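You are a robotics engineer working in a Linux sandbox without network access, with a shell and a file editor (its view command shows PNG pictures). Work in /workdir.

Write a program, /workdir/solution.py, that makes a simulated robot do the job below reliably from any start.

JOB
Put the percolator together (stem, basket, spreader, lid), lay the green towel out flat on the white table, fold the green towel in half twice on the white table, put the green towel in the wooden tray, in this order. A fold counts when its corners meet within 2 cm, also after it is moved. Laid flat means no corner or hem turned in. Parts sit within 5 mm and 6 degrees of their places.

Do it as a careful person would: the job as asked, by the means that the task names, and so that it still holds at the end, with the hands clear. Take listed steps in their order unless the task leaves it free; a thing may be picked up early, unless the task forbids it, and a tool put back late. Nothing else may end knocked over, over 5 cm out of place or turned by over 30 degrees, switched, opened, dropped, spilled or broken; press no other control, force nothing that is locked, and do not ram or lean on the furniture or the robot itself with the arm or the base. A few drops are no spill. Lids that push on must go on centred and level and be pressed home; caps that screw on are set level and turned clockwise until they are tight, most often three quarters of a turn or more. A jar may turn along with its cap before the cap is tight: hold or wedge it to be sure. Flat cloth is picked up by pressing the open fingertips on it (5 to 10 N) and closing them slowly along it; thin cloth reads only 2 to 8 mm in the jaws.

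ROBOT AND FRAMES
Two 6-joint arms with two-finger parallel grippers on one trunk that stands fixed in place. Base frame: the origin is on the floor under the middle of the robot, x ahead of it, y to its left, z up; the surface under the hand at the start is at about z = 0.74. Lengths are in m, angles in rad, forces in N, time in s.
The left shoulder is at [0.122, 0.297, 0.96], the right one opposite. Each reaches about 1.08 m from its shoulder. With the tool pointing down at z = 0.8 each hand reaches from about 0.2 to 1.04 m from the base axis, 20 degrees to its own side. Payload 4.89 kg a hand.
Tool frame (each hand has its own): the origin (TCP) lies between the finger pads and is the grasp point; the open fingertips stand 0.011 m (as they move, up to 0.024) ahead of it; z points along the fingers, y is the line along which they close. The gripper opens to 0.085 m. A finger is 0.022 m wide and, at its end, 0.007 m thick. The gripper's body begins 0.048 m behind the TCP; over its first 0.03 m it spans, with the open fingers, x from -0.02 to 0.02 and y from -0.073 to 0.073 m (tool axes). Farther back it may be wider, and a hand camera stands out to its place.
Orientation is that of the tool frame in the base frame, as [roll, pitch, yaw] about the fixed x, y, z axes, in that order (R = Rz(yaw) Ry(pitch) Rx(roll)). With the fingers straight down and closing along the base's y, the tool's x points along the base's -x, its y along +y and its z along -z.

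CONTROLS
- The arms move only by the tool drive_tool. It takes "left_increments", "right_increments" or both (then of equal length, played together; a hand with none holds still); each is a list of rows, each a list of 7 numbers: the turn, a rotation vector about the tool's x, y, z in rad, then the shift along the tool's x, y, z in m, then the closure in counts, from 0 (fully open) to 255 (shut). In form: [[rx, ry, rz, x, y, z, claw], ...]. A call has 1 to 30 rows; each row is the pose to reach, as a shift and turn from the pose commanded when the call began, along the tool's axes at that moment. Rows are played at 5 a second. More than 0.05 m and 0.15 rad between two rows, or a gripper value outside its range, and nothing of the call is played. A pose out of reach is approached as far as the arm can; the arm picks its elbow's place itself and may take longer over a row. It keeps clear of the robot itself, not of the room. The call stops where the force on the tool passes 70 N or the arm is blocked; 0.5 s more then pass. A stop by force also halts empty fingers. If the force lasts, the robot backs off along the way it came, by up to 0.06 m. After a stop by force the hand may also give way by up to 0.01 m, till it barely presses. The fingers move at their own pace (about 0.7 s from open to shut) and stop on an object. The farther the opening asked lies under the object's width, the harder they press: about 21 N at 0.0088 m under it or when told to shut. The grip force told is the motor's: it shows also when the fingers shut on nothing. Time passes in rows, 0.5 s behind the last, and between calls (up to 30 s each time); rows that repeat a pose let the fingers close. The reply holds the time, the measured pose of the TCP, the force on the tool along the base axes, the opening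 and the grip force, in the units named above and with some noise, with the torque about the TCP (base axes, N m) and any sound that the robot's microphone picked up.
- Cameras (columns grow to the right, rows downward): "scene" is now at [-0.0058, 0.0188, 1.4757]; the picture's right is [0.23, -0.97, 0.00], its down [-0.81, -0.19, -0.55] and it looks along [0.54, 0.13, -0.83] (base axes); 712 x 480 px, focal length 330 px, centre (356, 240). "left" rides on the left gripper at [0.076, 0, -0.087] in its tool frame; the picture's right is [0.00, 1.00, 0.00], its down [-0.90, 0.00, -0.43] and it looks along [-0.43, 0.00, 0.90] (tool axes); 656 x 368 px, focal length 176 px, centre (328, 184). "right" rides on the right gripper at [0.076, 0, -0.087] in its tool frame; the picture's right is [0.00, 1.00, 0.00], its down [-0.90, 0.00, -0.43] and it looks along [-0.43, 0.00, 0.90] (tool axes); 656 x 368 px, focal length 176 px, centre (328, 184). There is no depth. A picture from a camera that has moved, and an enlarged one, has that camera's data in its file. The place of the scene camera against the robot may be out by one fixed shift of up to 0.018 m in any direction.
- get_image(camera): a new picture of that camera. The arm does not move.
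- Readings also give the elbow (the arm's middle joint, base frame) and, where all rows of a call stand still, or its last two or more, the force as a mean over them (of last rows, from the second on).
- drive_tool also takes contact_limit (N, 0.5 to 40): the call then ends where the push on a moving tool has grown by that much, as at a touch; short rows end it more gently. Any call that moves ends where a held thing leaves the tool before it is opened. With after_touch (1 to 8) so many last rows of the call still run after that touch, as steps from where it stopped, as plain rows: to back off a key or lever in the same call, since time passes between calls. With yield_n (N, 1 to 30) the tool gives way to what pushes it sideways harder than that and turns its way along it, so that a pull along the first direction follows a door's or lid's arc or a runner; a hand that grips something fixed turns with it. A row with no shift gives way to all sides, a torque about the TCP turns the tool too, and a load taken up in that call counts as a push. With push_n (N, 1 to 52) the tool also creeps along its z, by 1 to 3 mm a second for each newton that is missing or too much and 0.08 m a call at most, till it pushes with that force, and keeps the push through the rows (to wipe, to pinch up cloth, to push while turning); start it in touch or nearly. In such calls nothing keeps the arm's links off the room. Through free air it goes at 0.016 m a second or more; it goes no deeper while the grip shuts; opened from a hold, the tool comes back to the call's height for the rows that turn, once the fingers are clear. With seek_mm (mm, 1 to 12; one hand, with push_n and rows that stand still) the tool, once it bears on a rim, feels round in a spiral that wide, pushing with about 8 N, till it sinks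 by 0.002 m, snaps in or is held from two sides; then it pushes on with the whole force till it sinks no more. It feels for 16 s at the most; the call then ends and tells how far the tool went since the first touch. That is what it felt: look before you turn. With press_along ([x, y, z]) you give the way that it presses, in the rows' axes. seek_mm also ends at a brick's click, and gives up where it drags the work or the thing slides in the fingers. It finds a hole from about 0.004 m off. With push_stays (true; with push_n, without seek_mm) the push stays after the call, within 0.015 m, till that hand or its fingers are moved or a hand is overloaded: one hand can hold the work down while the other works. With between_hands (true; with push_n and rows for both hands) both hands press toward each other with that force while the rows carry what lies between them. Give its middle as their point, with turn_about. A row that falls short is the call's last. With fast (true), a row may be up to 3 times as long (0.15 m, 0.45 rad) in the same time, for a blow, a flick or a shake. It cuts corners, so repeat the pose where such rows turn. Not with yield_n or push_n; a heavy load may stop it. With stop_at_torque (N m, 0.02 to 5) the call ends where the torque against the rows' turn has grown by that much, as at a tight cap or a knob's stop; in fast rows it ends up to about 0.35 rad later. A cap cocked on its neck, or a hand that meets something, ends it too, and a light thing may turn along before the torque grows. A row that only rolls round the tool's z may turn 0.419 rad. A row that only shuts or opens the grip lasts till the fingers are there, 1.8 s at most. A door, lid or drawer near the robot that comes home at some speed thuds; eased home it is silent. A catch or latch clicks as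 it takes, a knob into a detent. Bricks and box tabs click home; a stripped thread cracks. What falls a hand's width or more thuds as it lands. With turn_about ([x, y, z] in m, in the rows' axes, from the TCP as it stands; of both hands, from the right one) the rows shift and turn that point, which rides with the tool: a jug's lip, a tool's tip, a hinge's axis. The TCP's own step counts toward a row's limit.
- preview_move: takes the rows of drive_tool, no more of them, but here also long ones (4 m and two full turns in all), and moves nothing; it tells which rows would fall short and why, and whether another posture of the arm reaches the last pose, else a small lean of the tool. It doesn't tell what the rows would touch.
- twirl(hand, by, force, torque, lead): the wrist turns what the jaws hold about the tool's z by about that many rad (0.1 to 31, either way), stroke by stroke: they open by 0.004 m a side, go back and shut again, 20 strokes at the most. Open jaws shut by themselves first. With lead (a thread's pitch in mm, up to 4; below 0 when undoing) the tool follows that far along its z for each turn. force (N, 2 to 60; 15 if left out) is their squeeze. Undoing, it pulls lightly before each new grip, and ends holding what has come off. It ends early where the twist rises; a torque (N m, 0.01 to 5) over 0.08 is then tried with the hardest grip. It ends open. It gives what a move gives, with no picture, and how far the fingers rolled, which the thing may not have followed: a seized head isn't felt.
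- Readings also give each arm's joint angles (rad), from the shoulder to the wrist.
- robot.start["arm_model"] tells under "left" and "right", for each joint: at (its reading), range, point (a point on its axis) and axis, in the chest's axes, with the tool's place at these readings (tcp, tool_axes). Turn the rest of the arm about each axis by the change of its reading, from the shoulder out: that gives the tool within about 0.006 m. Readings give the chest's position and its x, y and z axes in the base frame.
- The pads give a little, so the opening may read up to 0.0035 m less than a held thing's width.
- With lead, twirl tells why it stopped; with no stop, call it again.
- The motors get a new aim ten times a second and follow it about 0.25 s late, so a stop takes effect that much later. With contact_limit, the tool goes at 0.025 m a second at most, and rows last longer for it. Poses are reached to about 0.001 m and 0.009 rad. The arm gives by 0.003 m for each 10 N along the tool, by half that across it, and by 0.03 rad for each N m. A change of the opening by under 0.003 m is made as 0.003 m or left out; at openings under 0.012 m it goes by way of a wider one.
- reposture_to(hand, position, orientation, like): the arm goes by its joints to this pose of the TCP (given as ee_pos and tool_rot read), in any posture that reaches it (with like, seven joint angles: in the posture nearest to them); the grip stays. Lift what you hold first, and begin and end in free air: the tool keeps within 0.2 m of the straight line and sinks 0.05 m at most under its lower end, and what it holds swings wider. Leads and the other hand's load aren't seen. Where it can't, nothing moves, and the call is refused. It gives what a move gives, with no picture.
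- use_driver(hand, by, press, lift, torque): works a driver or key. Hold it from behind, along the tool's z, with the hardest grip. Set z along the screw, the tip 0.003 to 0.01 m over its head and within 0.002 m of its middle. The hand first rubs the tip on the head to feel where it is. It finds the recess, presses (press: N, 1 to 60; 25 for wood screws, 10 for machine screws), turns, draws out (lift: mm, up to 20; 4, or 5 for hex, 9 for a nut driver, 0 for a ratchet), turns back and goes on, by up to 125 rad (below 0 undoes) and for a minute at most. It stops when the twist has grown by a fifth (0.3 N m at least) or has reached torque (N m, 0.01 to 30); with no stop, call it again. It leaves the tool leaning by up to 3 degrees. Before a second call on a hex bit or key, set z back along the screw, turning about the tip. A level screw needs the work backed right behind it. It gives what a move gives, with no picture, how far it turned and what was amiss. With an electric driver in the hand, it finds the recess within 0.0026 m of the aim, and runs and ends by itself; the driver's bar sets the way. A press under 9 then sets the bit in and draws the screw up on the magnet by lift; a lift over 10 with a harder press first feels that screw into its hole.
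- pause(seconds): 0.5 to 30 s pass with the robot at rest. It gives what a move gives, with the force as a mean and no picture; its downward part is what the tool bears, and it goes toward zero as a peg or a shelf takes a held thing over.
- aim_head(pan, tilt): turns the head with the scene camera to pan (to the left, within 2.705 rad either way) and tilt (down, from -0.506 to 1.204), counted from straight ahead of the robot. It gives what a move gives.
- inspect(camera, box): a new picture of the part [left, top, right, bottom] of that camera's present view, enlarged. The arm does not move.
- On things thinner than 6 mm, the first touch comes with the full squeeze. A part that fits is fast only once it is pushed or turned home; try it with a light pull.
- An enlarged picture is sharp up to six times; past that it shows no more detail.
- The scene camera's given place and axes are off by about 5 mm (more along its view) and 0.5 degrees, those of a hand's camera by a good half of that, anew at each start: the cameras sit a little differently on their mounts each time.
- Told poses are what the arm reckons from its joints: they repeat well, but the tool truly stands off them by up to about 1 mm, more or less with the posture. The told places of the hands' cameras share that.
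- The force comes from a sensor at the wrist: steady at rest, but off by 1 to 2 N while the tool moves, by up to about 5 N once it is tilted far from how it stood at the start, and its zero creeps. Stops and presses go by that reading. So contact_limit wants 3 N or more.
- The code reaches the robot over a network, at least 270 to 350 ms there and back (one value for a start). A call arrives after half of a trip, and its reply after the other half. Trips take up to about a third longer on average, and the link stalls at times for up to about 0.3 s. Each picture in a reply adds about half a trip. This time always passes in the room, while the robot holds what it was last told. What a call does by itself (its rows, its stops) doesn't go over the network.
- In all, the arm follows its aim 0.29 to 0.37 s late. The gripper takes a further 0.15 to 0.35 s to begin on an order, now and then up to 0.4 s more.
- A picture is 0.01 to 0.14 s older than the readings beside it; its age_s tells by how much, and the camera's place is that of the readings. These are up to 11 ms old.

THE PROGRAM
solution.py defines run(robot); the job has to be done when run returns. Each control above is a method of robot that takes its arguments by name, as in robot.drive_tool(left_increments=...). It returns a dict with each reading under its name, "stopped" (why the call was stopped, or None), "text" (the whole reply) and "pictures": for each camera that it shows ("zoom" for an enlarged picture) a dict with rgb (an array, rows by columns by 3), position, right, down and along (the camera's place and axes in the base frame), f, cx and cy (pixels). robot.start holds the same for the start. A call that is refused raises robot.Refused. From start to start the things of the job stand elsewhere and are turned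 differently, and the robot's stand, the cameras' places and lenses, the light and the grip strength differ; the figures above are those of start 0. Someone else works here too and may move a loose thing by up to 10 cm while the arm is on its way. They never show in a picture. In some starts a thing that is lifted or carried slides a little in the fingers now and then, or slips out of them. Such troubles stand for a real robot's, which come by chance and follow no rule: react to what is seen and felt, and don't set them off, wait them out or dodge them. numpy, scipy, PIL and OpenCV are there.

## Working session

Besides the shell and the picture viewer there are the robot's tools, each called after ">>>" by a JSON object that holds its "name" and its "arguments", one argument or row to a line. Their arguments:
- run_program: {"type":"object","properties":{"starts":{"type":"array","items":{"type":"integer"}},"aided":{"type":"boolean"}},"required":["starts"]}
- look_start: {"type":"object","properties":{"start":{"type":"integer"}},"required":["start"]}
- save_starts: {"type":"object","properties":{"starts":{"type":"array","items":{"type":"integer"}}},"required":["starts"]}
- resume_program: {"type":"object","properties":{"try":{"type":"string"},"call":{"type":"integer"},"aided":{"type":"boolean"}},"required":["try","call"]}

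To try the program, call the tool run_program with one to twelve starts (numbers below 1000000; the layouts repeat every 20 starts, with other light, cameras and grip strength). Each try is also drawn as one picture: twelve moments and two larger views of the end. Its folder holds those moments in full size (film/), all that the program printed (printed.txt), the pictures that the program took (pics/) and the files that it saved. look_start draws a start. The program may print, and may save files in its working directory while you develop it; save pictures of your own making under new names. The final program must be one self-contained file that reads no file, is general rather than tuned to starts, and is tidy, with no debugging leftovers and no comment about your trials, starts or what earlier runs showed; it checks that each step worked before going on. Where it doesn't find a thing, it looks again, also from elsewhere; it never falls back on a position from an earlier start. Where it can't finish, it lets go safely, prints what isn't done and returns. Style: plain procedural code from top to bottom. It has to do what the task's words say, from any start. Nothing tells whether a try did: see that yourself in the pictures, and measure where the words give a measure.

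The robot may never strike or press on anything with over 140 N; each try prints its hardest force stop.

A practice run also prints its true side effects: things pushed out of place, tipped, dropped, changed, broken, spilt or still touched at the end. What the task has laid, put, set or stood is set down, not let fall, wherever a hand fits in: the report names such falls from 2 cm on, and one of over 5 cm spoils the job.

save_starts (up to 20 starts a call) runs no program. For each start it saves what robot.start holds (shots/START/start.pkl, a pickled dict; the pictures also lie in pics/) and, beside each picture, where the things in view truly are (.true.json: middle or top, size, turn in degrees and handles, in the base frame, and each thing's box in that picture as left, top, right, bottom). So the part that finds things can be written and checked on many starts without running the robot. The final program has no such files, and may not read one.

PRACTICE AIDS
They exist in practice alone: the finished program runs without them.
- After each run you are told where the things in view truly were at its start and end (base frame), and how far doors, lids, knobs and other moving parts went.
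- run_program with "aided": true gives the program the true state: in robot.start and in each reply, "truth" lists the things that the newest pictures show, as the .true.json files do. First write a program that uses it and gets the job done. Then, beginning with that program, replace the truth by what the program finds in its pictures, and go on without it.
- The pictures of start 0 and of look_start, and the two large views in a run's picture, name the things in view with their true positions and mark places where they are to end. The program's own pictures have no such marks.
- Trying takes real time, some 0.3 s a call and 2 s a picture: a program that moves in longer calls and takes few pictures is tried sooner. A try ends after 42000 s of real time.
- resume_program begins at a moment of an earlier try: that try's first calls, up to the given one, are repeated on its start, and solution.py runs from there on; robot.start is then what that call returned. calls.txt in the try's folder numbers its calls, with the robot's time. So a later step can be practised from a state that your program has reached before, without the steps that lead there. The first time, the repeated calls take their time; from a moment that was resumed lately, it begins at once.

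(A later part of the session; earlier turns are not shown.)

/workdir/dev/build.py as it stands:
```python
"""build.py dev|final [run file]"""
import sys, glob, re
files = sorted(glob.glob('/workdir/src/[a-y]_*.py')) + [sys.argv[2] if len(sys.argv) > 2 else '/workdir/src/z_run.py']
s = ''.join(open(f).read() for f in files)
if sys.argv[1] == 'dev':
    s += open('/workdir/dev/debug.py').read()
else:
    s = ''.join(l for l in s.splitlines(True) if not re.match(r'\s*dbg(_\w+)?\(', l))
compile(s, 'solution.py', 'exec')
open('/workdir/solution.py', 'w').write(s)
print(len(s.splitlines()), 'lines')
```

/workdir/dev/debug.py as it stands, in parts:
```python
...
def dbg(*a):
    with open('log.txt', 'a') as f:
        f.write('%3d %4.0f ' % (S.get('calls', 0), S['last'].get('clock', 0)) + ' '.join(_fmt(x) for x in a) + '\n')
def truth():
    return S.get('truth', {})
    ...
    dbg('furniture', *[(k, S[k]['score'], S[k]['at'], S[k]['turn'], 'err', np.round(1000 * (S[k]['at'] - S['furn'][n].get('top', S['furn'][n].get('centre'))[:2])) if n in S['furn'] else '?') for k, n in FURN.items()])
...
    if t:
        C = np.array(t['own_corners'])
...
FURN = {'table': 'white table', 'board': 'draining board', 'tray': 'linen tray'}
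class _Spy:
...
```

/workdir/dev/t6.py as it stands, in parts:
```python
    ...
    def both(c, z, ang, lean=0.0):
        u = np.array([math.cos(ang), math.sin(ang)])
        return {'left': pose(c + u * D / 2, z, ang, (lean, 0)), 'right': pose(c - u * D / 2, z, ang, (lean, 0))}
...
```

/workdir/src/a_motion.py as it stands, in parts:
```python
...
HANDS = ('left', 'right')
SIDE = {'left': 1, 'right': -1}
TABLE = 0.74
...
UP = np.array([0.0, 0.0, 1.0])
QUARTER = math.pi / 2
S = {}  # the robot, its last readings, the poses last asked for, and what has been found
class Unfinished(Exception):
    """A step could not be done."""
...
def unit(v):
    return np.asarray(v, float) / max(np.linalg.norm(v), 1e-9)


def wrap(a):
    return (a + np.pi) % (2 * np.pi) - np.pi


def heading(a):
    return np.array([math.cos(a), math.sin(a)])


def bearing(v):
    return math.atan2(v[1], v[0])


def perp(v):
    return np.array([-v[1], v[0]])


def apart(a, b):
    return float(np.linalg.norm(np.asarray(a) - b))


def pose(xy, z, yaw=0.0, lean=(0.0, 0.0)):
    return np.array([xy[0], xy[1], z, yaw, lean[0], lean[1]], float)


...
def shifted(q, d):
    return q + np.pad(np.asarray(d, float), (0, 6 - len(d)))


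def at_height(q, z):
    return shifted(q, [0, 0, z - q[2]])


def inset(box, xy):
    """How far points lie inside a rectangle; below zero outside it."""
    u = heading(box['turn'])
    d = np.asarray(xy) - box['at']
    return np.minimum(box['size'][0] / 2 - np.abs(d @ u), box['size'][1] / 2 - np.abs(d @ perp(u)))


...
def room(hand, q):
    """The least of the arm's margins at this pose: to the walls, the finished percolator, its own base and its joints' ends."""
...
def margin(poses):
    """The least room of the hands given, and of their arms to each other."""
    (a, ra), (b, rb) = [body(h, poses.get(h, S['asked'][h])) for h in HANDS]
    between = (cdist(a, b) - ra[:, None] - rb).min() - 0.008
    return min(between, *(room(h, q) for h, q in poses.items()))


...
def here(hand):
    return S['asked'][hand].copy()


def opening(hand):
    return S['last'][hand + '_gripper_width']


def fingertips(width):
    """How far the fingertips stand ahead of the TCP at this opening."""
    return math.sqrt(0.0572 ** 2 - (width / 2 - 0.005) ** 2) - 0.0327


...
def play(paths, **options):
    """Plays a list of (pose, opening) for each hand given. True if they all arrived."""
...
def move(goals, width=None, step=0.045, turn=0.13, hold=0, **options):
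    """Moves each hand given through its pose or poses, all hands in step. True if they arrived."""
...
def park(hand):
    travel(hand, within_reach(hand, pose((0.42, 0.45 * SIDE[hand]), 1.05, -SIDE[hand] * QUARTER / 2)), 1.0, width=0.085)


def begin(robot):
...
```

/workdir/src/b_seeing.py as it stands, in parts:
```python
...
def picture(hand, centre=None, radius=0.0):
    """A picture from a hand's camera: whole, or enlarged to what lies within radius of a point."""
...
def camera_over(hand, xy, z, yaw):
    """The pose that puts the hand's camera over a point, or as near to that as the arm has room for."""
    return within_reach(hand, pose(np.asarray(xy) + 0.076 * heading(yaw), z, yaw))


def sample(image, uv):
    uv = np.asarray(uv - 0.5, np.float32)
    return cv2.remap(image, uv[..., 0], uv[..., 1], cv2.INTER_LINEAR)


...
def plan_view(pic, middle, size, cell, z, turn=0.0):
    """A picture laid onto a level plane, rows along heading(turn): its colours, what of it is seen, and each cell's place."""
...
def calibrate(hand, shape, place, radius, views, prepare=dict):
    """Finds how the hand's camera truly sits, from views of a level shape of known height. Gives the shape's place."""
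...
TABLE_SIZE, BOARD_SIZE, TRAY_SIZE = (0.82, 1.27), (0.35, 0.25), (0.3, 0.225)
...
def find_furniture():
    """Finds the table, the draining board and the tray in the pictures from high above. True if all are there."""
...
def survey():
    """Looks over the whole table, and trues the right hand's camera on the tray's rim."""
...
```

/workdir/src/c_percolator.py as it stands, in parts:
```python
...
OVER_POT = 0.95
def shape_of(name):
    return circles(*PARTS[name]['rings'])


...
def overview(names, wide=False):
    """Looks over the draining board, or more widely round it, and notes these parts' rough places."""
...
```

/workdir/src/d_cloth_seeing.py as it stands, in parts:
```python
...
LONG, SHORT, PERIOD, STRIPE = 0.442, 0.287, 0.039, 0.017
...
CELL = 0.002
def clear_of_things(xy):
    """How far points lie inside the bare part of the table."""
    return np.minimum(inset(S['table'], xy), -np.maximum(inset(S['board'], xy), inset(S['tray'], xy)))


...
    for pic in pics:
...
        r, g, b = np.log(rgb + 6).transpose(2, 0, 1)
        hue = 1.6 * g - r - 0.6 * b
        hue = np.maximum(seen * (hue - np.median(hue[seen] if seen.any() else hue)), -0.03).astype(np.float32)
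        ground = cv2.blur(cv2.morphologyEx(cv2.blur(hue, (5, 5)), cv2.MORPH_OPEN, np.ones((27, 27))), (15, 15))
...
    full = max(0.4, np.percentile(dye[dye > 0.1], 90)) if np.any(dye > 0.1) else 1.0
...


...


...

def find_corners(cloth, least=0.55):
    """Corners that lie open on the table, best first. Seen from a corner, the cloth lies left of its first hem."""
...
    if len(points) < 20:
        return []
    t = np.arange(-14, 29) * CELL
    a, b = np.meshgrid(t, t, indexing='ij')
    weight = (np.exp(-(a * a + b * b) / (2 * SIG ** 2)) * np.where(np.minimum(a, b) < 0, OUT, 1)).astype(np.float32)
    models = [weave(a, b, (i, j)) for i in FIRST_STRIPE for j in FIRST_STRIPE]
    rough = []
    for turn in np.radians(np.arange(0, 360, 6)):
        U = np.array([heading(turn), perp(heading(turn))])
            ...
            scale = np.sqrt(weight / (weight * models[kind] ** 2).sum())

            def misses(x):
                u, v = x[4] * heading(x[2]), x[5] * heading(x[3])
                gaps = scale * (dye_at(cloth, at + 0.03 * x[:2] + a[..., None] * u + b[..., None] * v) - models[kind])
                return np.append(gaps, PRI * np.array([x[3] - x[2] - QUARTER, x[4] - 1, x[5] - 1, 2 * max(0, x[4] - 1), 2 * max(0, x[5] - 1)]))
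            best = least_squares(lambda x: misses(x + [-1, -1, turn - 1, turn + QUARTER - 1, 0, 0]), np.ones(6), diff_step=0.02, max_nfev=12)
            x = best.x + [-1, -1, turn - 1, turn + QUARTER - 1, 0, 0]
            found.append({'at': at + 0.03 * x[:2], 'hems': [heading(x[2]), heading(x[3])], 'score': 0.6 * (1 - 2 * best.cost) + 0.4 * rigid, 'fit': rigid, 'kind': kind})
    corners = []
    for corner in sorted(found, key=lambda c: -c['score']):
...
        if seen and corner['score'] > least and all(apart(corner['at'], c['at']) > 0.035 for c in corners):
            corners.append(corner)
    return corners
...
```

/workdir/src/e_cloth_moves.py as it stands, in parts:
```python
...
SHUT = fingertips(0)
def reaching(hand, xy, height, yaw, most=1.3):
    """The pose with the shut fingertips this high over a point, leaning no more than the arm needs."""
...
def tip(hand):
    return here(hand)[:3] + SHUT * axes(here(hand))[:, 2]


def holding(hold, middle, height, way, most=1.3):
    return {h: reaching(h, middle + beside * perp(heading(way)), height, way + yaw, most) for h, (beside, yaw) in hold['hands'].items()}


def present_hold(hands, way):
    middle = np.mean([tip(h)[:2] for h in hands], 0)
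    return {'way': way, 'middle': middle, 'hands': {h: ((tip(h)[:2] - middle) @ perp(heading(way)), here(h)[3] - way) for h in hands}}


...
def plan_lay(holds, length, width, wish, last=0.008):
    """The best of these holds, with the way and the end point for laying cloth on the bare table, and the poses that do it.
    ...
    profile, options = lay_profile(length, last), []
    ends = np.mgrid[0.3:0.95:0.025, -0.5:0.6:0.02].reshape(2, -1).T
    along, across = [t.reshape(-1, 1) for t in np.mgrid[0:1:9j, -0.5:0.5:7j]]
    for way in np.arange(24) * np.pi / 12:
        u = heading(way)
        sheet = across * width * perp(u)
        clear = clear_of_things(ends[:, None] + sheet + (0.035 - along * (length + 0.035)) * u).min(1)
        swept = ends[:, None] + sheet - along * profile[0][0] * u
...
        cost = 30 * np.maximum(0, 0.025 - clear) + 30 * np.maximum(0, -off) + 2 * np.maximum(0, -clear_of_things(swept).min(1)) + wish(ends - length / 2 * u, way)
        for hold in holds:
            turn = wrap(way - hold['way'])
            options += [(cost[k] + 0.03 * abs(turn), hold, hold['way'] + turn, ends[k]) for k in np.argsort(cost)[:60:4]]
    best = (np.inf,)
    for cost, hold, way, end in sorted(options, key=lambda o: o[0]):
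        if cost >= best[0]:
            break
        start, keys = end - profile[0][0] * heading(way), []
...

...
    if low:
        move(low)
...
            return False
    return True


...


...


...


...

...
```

```bash
cd /workdir && wc -l src/* && python3 - <<'E'
p='src/e_cloth_moves.py'; s=open(p).read()
s=s.replace("""        off = np.linalg.norm(swept - S['pot'][:2], axis=2).min(1) - 0.1
""","""        off = np.minimum(np.linalg.norm(swept - S['pot'][:2], axis=2) - 0.1, inset(S['table'], swept) - 0.01).min(1)
""")
s+='''

def bring(goals, width=0.085):
    """Takes empty hands to their poses, together or one after the other, whichever keeps them clear."""
    def worst(legs):
        now, least = dict(S['asked']), 1.0
        for leg in legs:
            least = min(least, *(margin({**now, **{h: now[h] + t * (q - now[h]) for h, q in leg.items()}}) for t in (0.25, 0.5, 0.75)))
            now.update(leg)
        return least
    low = {h: at_height(here(h), TABLE + 0.12) for h in goals if here(h)[2] < TABLE + 0.12}
    if low:
        move(low)
    high, rest = [{h: at_height(q, max(q[2], 1.0)) for h, q in poses.items()} for poses in (goals, {h: here(h) for h in goals})]
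    routes = [[goals], [rest, high, goals]] + [[rest] + [{h: high[h]} for h in order if h in goals] + [goals] for order in (HANDS, HANDS[::-1])]
    for leg in max(routes, key=lambda legs: min(worst(legs), 0.02)):
        if not move(leg, width=width):
            return False
    return True


def pinch(goals, width, force):
    """Presses the open fingertips on the cloth and closes them slowly along it."""
    move({h: [at_height(q, TABLE + 0.07), at_height(q, TABLE + fingertips(width) + 0.005)] for h, q in goals.items()}, width=width, step=0.03)
    closing = np.linspace(width, 0, round(width / 0.007) + 1)[1:]
    play({h: [(here(h), w) for w in (*[width] * 6, *closing, 0)] for h in goals}, push_n=force)
    dbg('  pinched', *[(h, here(h)[:4], '%.4f' % opening(h)) for h in goals])


def has_cloth(*hands):
    return all(opening(h) > 0.0012 for h in hands)


def open_out(ways, width):
    """Lets go just over the table, each hand giving way so that its pleat opens toward that side."""
    play({h: [(pose(tip(h)[:2] + 0.3 * w * way, TABLE + 0.002 + fingertips(w), here(h)[3]) if np.hypot(*here(h)[4:]) < 0.02 else
               shifted(here(h), [*(0.3 * w * way), TABLE + 0.004 + fingertips(w) - SHUT - tip(h)[2]]), w) for w in np.linspace(0, width, 6)] for h, way in ways.items()})
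    move({h: shifted(here(h), 0.08 * UP) for h in ways})


def follow(keys, **options):
    return move({h: [key[h] for key in keys] for h in keys[0]}, **options)


def lay(holds, length, width, wish, last=0.008):
    """Lifts the held cloth till it hangs, carries it to a free place and lays it down. Gives the way it was laid, or None."""
    cost, keys, end, way = plan_lay(holds, length, width, wish, last)
    dbg('  lay', cost, 'end', end, 'way', way, 'margin', min(margin(key) for key in keys))
    if follow(keys[:5], step=0.035, turn=0.1, hold=4) and has_cloth(*keys[0]):
        dbg_scene('hanging')
        if follow(keys[5:], step=0.025, turn=0.1, hold=1) and has_cloth(*keys[0]):
            dbg_scene('laid')
            return way
    return None


def put_down():
    """Lowers whatever the hands hold onto the table and lets go."""
    hands = [h for h in HANDS if S['width'][h] < 0.005]
    if hands:
        move({h: reaching(h, tip(h)[:2], 0.025 + 0.03 * (clear_of_things(tip(h)[:2]) < 0.03), here(h)[3]) for h in hands}, step=0.03)
        move({h: here(h) for h in hands}, width=0.05, hold=2)
        move({h: shifted(here(h), 0.1 * UP) for h in hands})


def stretch(hold):
    """Draws the two hands apart till the cloth between them is taut. Gives the hold as it then is."""
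    def spread(span):
        return dict(hold, hands={h: (math.copysign(span / 2, beside), yaw) for h, (beside, yaw) in hold['hands'].items()})
    span = apart(tip('left')[:2], tip('right')[:2])
    spots = [(S['middle'] + [dx, 0], hold['way'] + turn) for turn in np.radians(np.arange(-90, 91, 15)) for dx in (0, -0.05, 0.05)]

    def cost(middle, way):
        steps = [(span, hold['middle'] + t * (middle - hold['middle']), hold['way'] + t * (way - hold['way'])) for t in (0.5, 1)] + [(0.53, middle, way)]
        return abs(way - hold['way']) + apart(middle, S['middle']) + 100 * sum(max(0, 0.025 - margin(holding(spread(d), m, 0.2, w, 0.4))) for d, m, w in steps)
    middle, way = min(spots, key=lambda spot: cost(*spot))
    keys = [holding(hold, hold['middle'] + t * (middle - hold['middle']), height, hold['way'] + t * (way - hold['way']), 0.4) for t, height in ((0, 0.1), (0.5, 0.2), (1, 0.2))]
    follow(keys, step=0.03, turn=0.1, hold=2)
    dbg_scene('slack')
    taut = not move(holding(spread(0.55), middle, 0.2, way, 0.4), step=0.005, contact_limit=3)
    span = apart(tip('left')[:2], tip('right')[:2])
    dbg('  taut', taut, span, S['last']['left_force'], S['last']['right_force'], '%.4f %.4f' % (opening('left'), opening('right')))
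    dbg_scene('taut')
    return dict(spread(span - 0.012), middle=middle, way=way), span
'''
open(p,'w').write(s)

p='src/d_cloth_seeing.py'; s=open(p).read()
a=s.index("def dye_map"); b=s.index("def dye_at")
s=s[:a]+'''def dye_map(pics, z=TABLE + 0.002):
    """A map of the towel's dye, each cell from the camera most nearly over it: 0 for white, 0.6 in a stripe, 1 where stripes cross."""
    dye, slant = 0.0, np.inf
    for pic in pics:
        rgb, seen, xy = plan_view(pic, S['table']['at'], TABLE_SIZE, CELL, z)
        seen &= inset(S['board'], xy) < -0.008
        r, g, b = np.log(rgb + 6).transpose(2, 0, 1)
        hue = 1.6 * g - r - 0.6 * b
        hue = np.maximum(seen * (hue - np.median(hue[seen] if seen.any() else hue)), -0.03).astype(np.float32)
        ground = cv2.blur(cv2.morphologyEx(cv2.blur(hue, (5, 5)), cv2.MORPH_OPEN, np.ones((27, 27))), (15, 15))
        here_slant = np.where(seen, np.linalg.norm(xy - pic['position'][:2], axis=2), np.inf)
        dye, slant = np.where(here_slant < slant, hue - ground, dye), np.minimum(here_slant, slant)
    full = max(0.4, np.percentile(dye[dye > 0.1], 90)) if np.any(dye > 0.1) else 1.0
    dye = np.interp(dye / full, [0.06, 0.18, 0.35, 0.85], [0, 0.6, 0.7, 1]).astype(np.float32)
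    _, patch = cv2.connectedComponents(cv2.dilate((dye > 0.4).astype(np.uint8), np.ones((11, 11))))
    crossings = np.bincount(patch[dye > 0.9], minlength=patch.max() + 1)
    dye *= crossings[patch] > max(30, 0.1 * crossings.max())
    return {'dye': dye, 'known': np.isfinite(slant), 'xy': xy, 'points': xy[dye > 0.45]}


'''+s[b:]
s=s.replace('''def dye_at(cloth, xy):
    return sample(cloth['dye'], ((xy - cloth['xy'][0, 0]) / CELL + 0.5)[..., ::-1])''','''def dye_at(cloth, xy, layer='dye'):
    return sample(np.asarray(cloth[layer], np.float32), ((xy - cloth['xy'][0, 0]) / CELL + 0.5)[..., ::-1])''')
s=s.replace("    points = cloth['xy'][cloth['dye'] > 0.8]\n","    points = cloth['points']\n")
s=s.replace("""        if corner['score'] > least and all(""","""        seen = dye_at(cloth, corner['at'] + 0.015 * np.mgrid[-1:2, -1:2].T, 'known').mean() > 0.85
        if seen and corner['score'] > least and all(""")
s=s.replace("'score': 1 - 2 * best.cost, 'fit': rigid","'score': 0.6 * (1 - 2 * best.cost) + 0.4 * rigid, 'fit': rigid")
s=s.replace("def find_corners(cloth, least=0.2)","def find_corners(cloth, least=0.55)")
open(p,'w').write(s)

p='dev/debug.py'; s=open(p).read()
s=s.replace("FURN = {","""def dbg_scene(tag):
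    if not S.get('peek', True): return
    r = S['robot'].inspect(camera='scene', box=[200, 40, 620, 323])
    S['k'] = S.get('k', 0) + 1
    cv2.imwrite('peek%02d_%s.png' % (S['k'], tag), r['pictures']['zoom']['rgb'][..., ::-1])
    dbg_towel('    peek%02d %s' % (S['k'], tag))
def dbg_towel(tag):
    t = truth().get('green towel')
    if t:
        C = np.array(t['own_corners'])
        dbg(tag, str(np.round(C * 1000).astype(int).tolist()).replace(' ', ''), 'open', t['lies_open'], 'top', t['top_z'], 'd01,02,03,12,13,23', [int(1000 * apart(C[i], C[j])) for i in range(4) for j in range(i + 1, 4)])
def dbg_corners(cloth, corners):
    t = truth().get('green towel')
    C = np.array(t['own_corners'])[:, :2] if t else np.zeros((1, 2))
    dbg('  corners #%d' % S['n'], *['%.2f k%d c%d:%d' % (c['score'], c['kind'], np.linalg.norm(C - c['at'], axis=1).argmin(), 1000 * np.linalg.norm(C - c['at'], axis=1).min()) for c in corners[:6]])
    dbg_towel('    truth')
FURN = {""")
open(p,'w').write(s)
E
cat > src/f_flatten.py <<'E'


# ---------------------------------------------------------------- laying the towel flat

INSET_ALONG, INSET_ACROSS = 0.032, 0.011  # where a corner is pinched: along one hem, and in from it


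def find_work_place():
    """Notes the middle of the bare table between the board and the tray."""
    x = max(0.55, S['table']['at'][0] - 0.17)
    line = np.stack([np.full(200, x), np.linspace(S['tray']['at'][1], S['board']['at'][1], 200)], 1)
    S['middle'] = line[clear_of_things(line).argmax()]
    strip = line[np.minimum(*[clear_of_things(line + [dx, 0]) for dx in (-0.08, 0.08)]) > 0]
    S['middle'] = strip.mean(0) if len(strip) else S['middle']


def look_at_towel():
    """The dye map from both hands' cameras, side by side over the work place."""
    for z, radius in ((1.1, 0.22), (1.2, 0.5)):
        spots = {h: S['middle'] + [0.03, SIDE[h] * 0.12] for h in HANDS}
        bring({h: camera_over(h, spots[h], z, SIDE[h] * QUARTER) for h in HANDS})
        cloth = dye_map([picture(h, np.append(spots[h] + [0, SIDE[h] * 0.04], TABLE), radius) for h in HANDS])
        if len(cloth['points']) > 1500:
            return cloth
    raise Unfinished('the towel was not found on the table')


def still_there(hand, cloth, xy):
    """Whether the cloth under the hand still lies as it did in the map."""
    now = dye_map([picture(hand, np.append(xy, TABLE), 0.1)])
    patch = xy + np.mgrid[-0.06:0.06:41j, -0.06:0.06:41j].T
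    seen = (dye_at(now, patch, 'known') > 0.99) & (dye_at(cloth, patch, 'known') > 0.99)
    new = dye_at(now, patch)[seen]
    alike = max((new * old).sum() / (0.5 * (new * new + old * old).sum() + 1e-6) for old in (dye_at(cloth, patch + d)[seen] for d in 0.003 * np.mgrid[-1:2, -1:2].reshape(2, -1).T))
    dbg('  still there', alike, seen.mean())
    return alike > 0.6


def corner_pinch(hand, corner, held, away):
    """The pose for pinching a corner so that it can hang by this hem: the jaws close along the other one.
    Of the two yaws, the one is taken that leaves more room and puts the camera on the side given."""
    along, across = corner['hems'][1 - held], corner['hems'][held]
    xy = corner['at'] + INSET_ALONG * along + INSET_ACROSS * across
    poses = [reaching(hand, xy, 0.005, bearing(along) + QUARTER + k * np.pi, 0.14) for k in range(-3, 3)]
    return max(poses, key=lambda q: min(margin({hand: q}), 0.02) - 0.004 * heading(q[3]) @ away - 0.002 * abs(q[3]))


def take_corner(hand, cloth, q):
    """Pinches at this pose, if the cloth still lies there. True if the hand then holds cloth."""
    for width, force in ((0.045, 7), (0.06, 10)):
        if not bring({hand: at_height(q, TABLE + 0.11)}) or not still_there(hand, cloth, q[:2]):
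            return False
        pinch({hand: q}, width, force)
        move({hand: shifted(here(hand), 0.012 * UP)})
        if has_cloth(hand):
            return True
        move({hand: here(hand)}, width=width, hold=1)
    return False


def other(hand):
    return HANDS[hand == 'left']


def trail_out(hand, corner):
    """Lets the towel hang from one corner, and draws it out on the table for the other hand."""
    base = np.array([0.06, -0.42 * SIDE[hand]])

    def wish(middles, way):
        far = [np.linalg.norm(middles + s * heading(way) - base, axis=1) for s in (-0.25, 0.0)]
        return 10 * np.maximum(0, np.maximum(*far) - 0.82) + 10 * np.maximum(0, 0.36 - far[0]) + 0.3 * (1 - SIDE[hand] * math.sin(way))
    return lay([present_hold([hand], bearing(-sum(corner['hems'])))], 0.5, 0.2, wish, 0.015)


def hang_out(grips):
    """With a corner in each hand, draws the towel taut and lays it down. grips gives each hand's held hem and free hem."""
    line = unit(tip('left')[:2] - tip('right')[:2])
    side = np.sign(sum(SIDE[h] * perp(grips[h][0]) @ grips[h][1] for h in HANDS) or 1)
    way = bearing(side * perp(line))
    hold = present_hold(HANDS, way)
    hold['hands'] = {h: (beside, yaw + wrap(bearing(-SIDE[h] * line) - bearing(grips[h][0]))) for h, (beside, yaw) in hold['hands'].items()}
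    hold, span = stretch(hold)
    if not has_cloth(*HANDS):
        return False
    length = (LONG if span < 0.34 else SHORT) - INSET_ALONG
    way = lay([hold], length, span + 0.02, lambda middles, way: 0.5 * np.linalg.norm(middles - S['middle'], axis=1))
    if way is not None:
        open_out({h: heading(way) for h in HANDS}, 0.045)
    return way is not None


def open_by_corners(cloth, corners):
    """Takes the best corner, draws the towel out from it, takes another with the other hand, and lays the towel down from both."""
    tries = [(h, c, corner_pinch(h, c, held, np.array([0, SIDE[h]]))) for h in HANDS for c in corners[:3] for held in (0, 1)]
    first, corner, q = max(tries, key=lambda t: t[1]['score'] + 10 * min(0, room(t[0], t[2]) - 0.02) + 0.05 * SIDE[t[0]] * (t[2][1] - S['middle'][1]))
    second = other(first)
    park(second)
    if not take_corner(first, cloth, q):
        return False
    yaw = here(first)[3]
    way = trail_out(first, corner)
    if way is None:
        return False
    hems = [heading(bearing(hem) + here(first)[3] - yaw) for hem in corner['hems']]
    spot = tip(first)[:2] - 0.36 * heading(way)
    bring({second: camera_over(second, spot, 1.1, -SIDE[first] * QUARTER)})
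    cloth = dye_map([picture(second, np.append(spot, TABLE), 0.24)])
    corners = [c for c in find_corners(cloth) if apart(c['at'], tip(first)[:2]) > 0.19]
    dbg_corners(cloth, corners)
    if not corners:
        return False
    corner = max(corners, key=lambda c: c['score'] + 0.1 * (apart(c['at'], tip(first)[:2]) < 0.44))
    toward = unit(tip(first)[:2] - corner['at'])
    held = int(corner['hems'][1] @ toward > corner['hems'][0] @ toward)
    if not take_corner(second, cloth, corner_pinch(second, corner, held, -toward)):
        return False
    return hang_out({first: (hems[1 - held], hems[held]), second: (corner['hems'][held], corner['hems'][1 - held])})
E
cat > /tmp/r.py <<'E'


def run(robot):
    begin(robot)
    survey()
    park('right')
    S['over'] = OVER_POT
    views = [((0.04, 0.0), 0.95, -QUARTER), ((-0.07, 0.0), 0.96, 0), ((0.0, -0.11), 1.06, 0), ((0.0, -0.07), 0.96, QUARTER), ((0.08, 0.0), 1.02, 2 * QUARTER), ((0.0, 0.09), 1.0, 2 * QUARTER)]
    overview(['pot'])
    S['pot'] = calibrate('left', shape_of('pot'), S['pot'], 0.075, views) * [1, 1, 1, 0, 0, 0]
    find_furniture()
    S['assembled'] = True
    find_work_place()
    dbg('middle', S['middle'])
    cloth = look_at_towel()
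    corners = find_corners(cloth)
    dbg_corners(cloth, corners)
    dbg('result', open_by_corners(cloth, corners))
    put_down()
    cloth = look_at_towel()
    dbg_corners(cloth, find_corners(cloth))
E
cp /tmp/r.py dev/r1.py; python3 dev/build.py dev dev/r1.py
```

```text
  235 src/a_motion.py
  254 src/b_seeing.py
  274 src/c_percolator.py
   79 src/d_cloth_seeing.py
   72 src/e_cloth_moves.py
    5 src/z_run.py
  919 total
1212 lines
```

```bash
cd /workdir && wc -l src/*.py dev/*.py && cat src/a_motion.py
```

```text
   235 src/a_motion.py
   254 src/b_seeing.py
   274 src/c_percolator.py
    85 src/d_cloth_seeing.py
   156 src/e_cloth_moves.py
   117 src/f_flatten.py
     5 src/z_run.py
   220 dev/base.py
    11 dev/build.py
    75 dev/cloth.py
    70 dev/debug.py
    36 dev/dims.py
    17 dev/env.py
    17 dev/layouts.py
    15 dev/mont.py
    91 dev/parts.py
    21 dev/r1.py
     5 dev/sumlog.py
    93 dev/survey.py
    33 dev/t1.py
    34 dev/t10.py
    32 dev/t11.py
    19 dev/t12.py
    27 dev/t13.py
    14 dev/t14.py
    22 dev/t15.py
    28 dev/t16.py
    10 dev/t17.py
    47 dev/t18.py
    11 dev/t19.py
    28 dev/t2.py
    15 dev/t20.py
    24 dev/t3.py
    20 dev/t4.py
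    20 dev/t5.py
    25 dev/t6.py
    17 dev/t7.py
    22 dev/t8.py
    36 dev/t9.py
    24 dev/test_corners.py
    38 dev/test_parts.py
    20 dev/test_plan.py
    28 dev/test_survey.py
    30 dev/util.py
  2421 total
"""Puts the percolator together, lays the green towel flat, folds it twice and puts it in the tray.

A hand's pose is [x, y, z, yaw, lean x, lean y]: at yaw 0 the jaws close along y and the camera stands
on the robot's side; the lean is the way and the angle that the fingertips swing from straight down.
"""
import math

import cv2
import numpy as np
from scipy.optimize import least_squares
from scipy.signal import fftconvolve
from scipy.spatial.distance import cdist
from scipy.spatial.transform import Rotation as Rot

HANDS = ('left', 'right')
SIDE = {'left': 1, 'right': -1}
TABLE = 0.74
FLIP = np.diag([-1.0, 1.0, -1.0])
UP = np.array([0.0, 0.0, 1.0])
QUARTER = math.pi / 2

S = {}  # the robot, its last readings, the poses last asked for, and what has been found


class Unfinished(Exception):
    """A step could not be done."""


# ---------------------------------------------------------------- geometry

def unit(v):
    return np.asarray(v, float) / max(np.linalg.norm(v), 1e-9)


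def wrap(a):
    return (a + np.pi) % (2 * np.pi) - np.pi


def heading(a):
    return np.array([math.cos(a), math.sin(a)])


def bearing(v):
    return math.atan2(v[1], v[0])


def perp(v):
    return np.array([-v[1], v[0]])


def apart(a, b):
    return float(np.linalg.norm(np.asarray(a) - b))


def pose(xy, z, yaw=0.0, lean=(0.0, 0.0)):
    return np.array([xy[0], xy[1], z, yaw, lean[0], lean[1]], float)


def axes(q):
    return cv2.Rodrigues(np.array([q[5], -q[4], 0]))[0] @ cv2.Rodrigues(q[3] * UP)[0] @ FLIP


def pose_of(position, R, near_yaw):
    sideways = np.hypot(R[0, 2], R[1, 2])
    lean = R[:2, 2] * math.atan2(sideways, -R[2, 2]) / max(sideways, 1e-9)
    level = Rot.from_rotvec([-lean[1], lean[0], 0]).as_matrix() @ R @ FLIP
    return np.array([*position, near_yaw + wrap(bearing(level[:, 0]) - near_yaw), *lean])


def shifted(q, d):
    return q + np.pad(np.asarray(d, float), (0, 6 - len(d)))


def at_height(q, z):
    return shifted(q, [0, 0, z - q[2]])


def inset(box, xy):
    """How far points lie inside a rectangle; below zero outside it."""
    u = heading(box['turn'])
    d = np.asarray(xy) - box['at']
    return np.minimum(box['size'][0] / 2 - np.abs(d @ u), box['size'][1] / 2 - np.abs(d @ perp(u)))


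# ---------------------------------------------------------------- the arms' bodies

def arm_points(hand, q):
    """The arm's base, the forearm's end, the wrist's two bends, and the bearing of the arm's plane."""
    base = np.array([0.06, 0.42 * SIDE[hand], 0.96])
    z = axes(q)[:, 2]
    wrist = q[:3] - 0.242 * z
    d = wrist - base
    swing = bearing(d) + SIDE[hand] * math.asin(min(1, 0.1333 / np.hypot(d[0], d[1])))
    n = np.append(perp(heading(swing)), 0)
    bend = wrist - 0.0997 * unit(np.cross(z, n))
    return base, bend + SIDE[hand] * 0.1333 * n, bend, wrist, swing


def body(hand, q):
    """The arm at this pose as a set of balls: their centres and radii."""
    base, end, bend, wrist, swing = arm_points(hand, q)
    n, d, far = np.append(perp(heading(swing)), 0), unit(end - base), apart(end, base)
    along = (far ** 2 + 0.425 ** 2 - 0.392 ** 2) / (2 * far)
    up = np.cross(d, n)
    elbow = base + along * d + math.sqrt(max(0.425 ** 2 - along ** 2, 0)) * up * np.sign(up[2])
    inner, p, (x, y, z) = -SIDE[hand] * n, q[:3], axes(q).T
    links = [(base + 0.138 * inner, elbow + 0.138 * inner, 0.062), (elbow + 0.138 * inner, elbow, 0.062),
             (elbow, end, 0.045), (end - 0.02 * inner, bend, 0.045), (bend, wrist, 0.045),
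             (wrist - 0.02 * z, p - 0.09 * z, 0.045), (p - 0.06 * z - 0.045 * y, p - 0.06 * z + 0.045 * y, 0.028),
             (p - 0.04 * z, p + 0.01 * z, 0.016), (p - 0.11 * z, p - 0.09 * z + 0.08 * x, 0.02)]
    t = np.linspace(0, 1, 12)[:, None]
    return np.concatenate([a + t * (b - a) for a, b, _ in links]), np.repeat([r for _, _, r in links], len(t))


def room(hand, q):
    """The least of the arm's margins at this pose: to the walls, the finished percolator, its own base and its joints' ends."""
    base, end, _, wrist, swing = arm_points(hand, q)
    centres, radii = body(hand, q)
    u = heading(S['table']['turn'])
    along_edges = (centres[:, :2] - S['table']['at']) @ np.array([u, perp(u)]).T
    walls = (S['table']['size'] / 2 + 0.005 - along_edges - radii[:, None]).min()
    near = apart(wrist[:2], base[:2]) - np.interp(q[2], [0.8, 0.95], [0.275, 0.225])
    pot = off_pot(centres, radii, 0.07, 0.165) if S.get('assembled') else 1.0
    return min(walls, pot, near, 0.82 - apart(end, base), 0.2 * (3.05 - abs(q[3] - swing)))


def off_pot(centres, radii, radius, height):
    beside, over = np.linalg.norm(centres[:, :2] - S['pot'][:2], axis=1) - radius, centres[:, 2] - S['pot'][2] - height
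    return (np.hypot(np.maximum(over, 0), np.maximum(beside, 0)) - radii).min()


def margin(poses):
    """The least room of the hands given, and of their arms to each other."""
    (a, ra), (b, rb) = [body(h, poses.get(h, S['asked'][h])) for h in HANDS]
    between = (cdist(a, b) - ra[:, None] - rb).min() - 0.008
    return min(between, *(room(h, q) for h, q in poses.items()))


def within_reach(hand, q):
    """The nearest pose at the same height that leaves the arm room."""
    for r in np.arange(0, 0.4, 0.015):
        q_best = max((shifted(q, r * heading(a)) for a in np.arange(8 if r else 1) * np.pi / 4), key=lambda p: room(hand, p))
        if room(hand, q_best) >= 0.02:
            break
    return q_best


# ---------------------------------------------------------------- moving

def measured(hand):
    r = S['last']
    R = Rot.from_euler('xyz', r[hand + '_tool_rot']).as_matrix()
    return pose_of(r[hand + '_ee_pos'], R, -SIDE[hand] * r[hand + '_joint angles'][0])


def here(hand):
    return S['asked'][hand].copy()


def opening(hand):
    return S['last'][hand + '_gripper_width']


def fingertips(width):
    """How far the fingertips stand ahead of the TCP at this opening."""
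    return math.sqrt(0.0572 ** 2 - (width / 2 - 0.005) ** 2) - 0.0327


def rows_for(q0, path):
    R0 = axes(q0)
    return [[*map(float, Rot.from_matrix(R0.T @ axes(q)).as_rotvec()), *map(float, R0.T @ (q[:3] - q0[:3])),
             float(np.clip(255 * (1 - width / 0.0853), 0, 255))] for q, width in path]


def play(paths, **options):
    """Plays a list of (pose, opening) for each hand given. True if they all arrived."""
    n = max(len(path) for path in paths.values())
    paths = {h: path + path[-1:] * (n - len(path)) for h, path in paths.items()}
    for i in range(0, n, 30):
        part = {h: path[i:i + 30] for h, path in paths.items()}
        S['last'] = S['robot'].drive_tool(**{h + '_increments': rows_for(here(h), part[h]) for h in part}, **options)
        arrived = not S['last']['stopped']
        for h in part:
            q, S['width'][h] = part[h][-1][0].copy(), part[h][-1][1]
            m = measured(h)
            off, turned = apart(m[:3], q[:3]), np.abs(m[3:] - q[3:]).max()
            arrived = arrived and (off < 0.01 or 'push_n' in options) and turned < 0.06
            if S['last']['stopped'] or 'push_n' in options or off > 0.002:
                q[:3] = m[:3]
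            if turned > 0.02:
                q[3:] = m[3:]
            S['asked'][h] = q
        if not arrived:
            dbg('  stopped:', (S['last']['stopped'] or 'short ' + S['last']['text'][-150:].replace('\n', ' / '))[:110])
            return False
    return True


def move(goals, width=None, step=0.045, turn=0.13, hold=0, **options):
    """Moves each hand given through its pose or poses, all hands in step. True if they arrived."""
    goals = {h: np.atleast_2d(g) for h, g in goals.items()}
    now, paths = {h: here(h) for h in goals}, {h: [] for h in goals}
    for k in range(max(len(g) for g in goals.values())):
        way = {h: g[min(k, len(g) - 1)] - now[h] for h, g in goals.items()}
        n = max(1, *(math.ceil(max(np.linalg.norm(d[:3]) / step, np.linalg.norm(d[3:]) / turn) - 1e-6) for d in way.values()))
        for h in goals:
            paths[h] += [(now[h] + way[h] * j / n, S['width'][h] if width is None else width) for j in range(1, n + 1)]
            now[h] = now[h] + way[h]
    return play({h: path + path[-1:] * hold for h, path in paths.items()}, **options)


def travel(hand, q, over, **options):
    """Goes to a pose by way of this height at least."""
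    q0 = here(hand)
    return move({hand: [at_height(q0, max(q0[2], over)), at_height(q, max(q[2], over)), q]}, **options)


def set_jaws(hand, width):
    move({hand: here(hand)}, width=width, hold=1)


def park(hand):
    travel(hand, within_reach(hand, pose((0.42, 0.45 * SIDE[hand]), 1.05, -SIDE[hand] * QUARTER / 2)), 1.0, width=0.085)


def begin(robot):
    S.update(robot=robot, last=robot.start, lens={}, mount={h: np.zeros(6) for h in HANDS})
    S['asked'] = {h: measured(h) for h in HANDS}
    S['width'] = {h: opening(h) for h in HANDS}
    for h in HANDS:
        pic, q = robot.start['pictures'][h], measured(h)
        R = axes(q)
        S['lens'][h] = dict(pic, position=R.T @ (pic['position'] - q[:3]), **{k: R.T @ pic[k] for k in ('right', 'down', 'along')})
```

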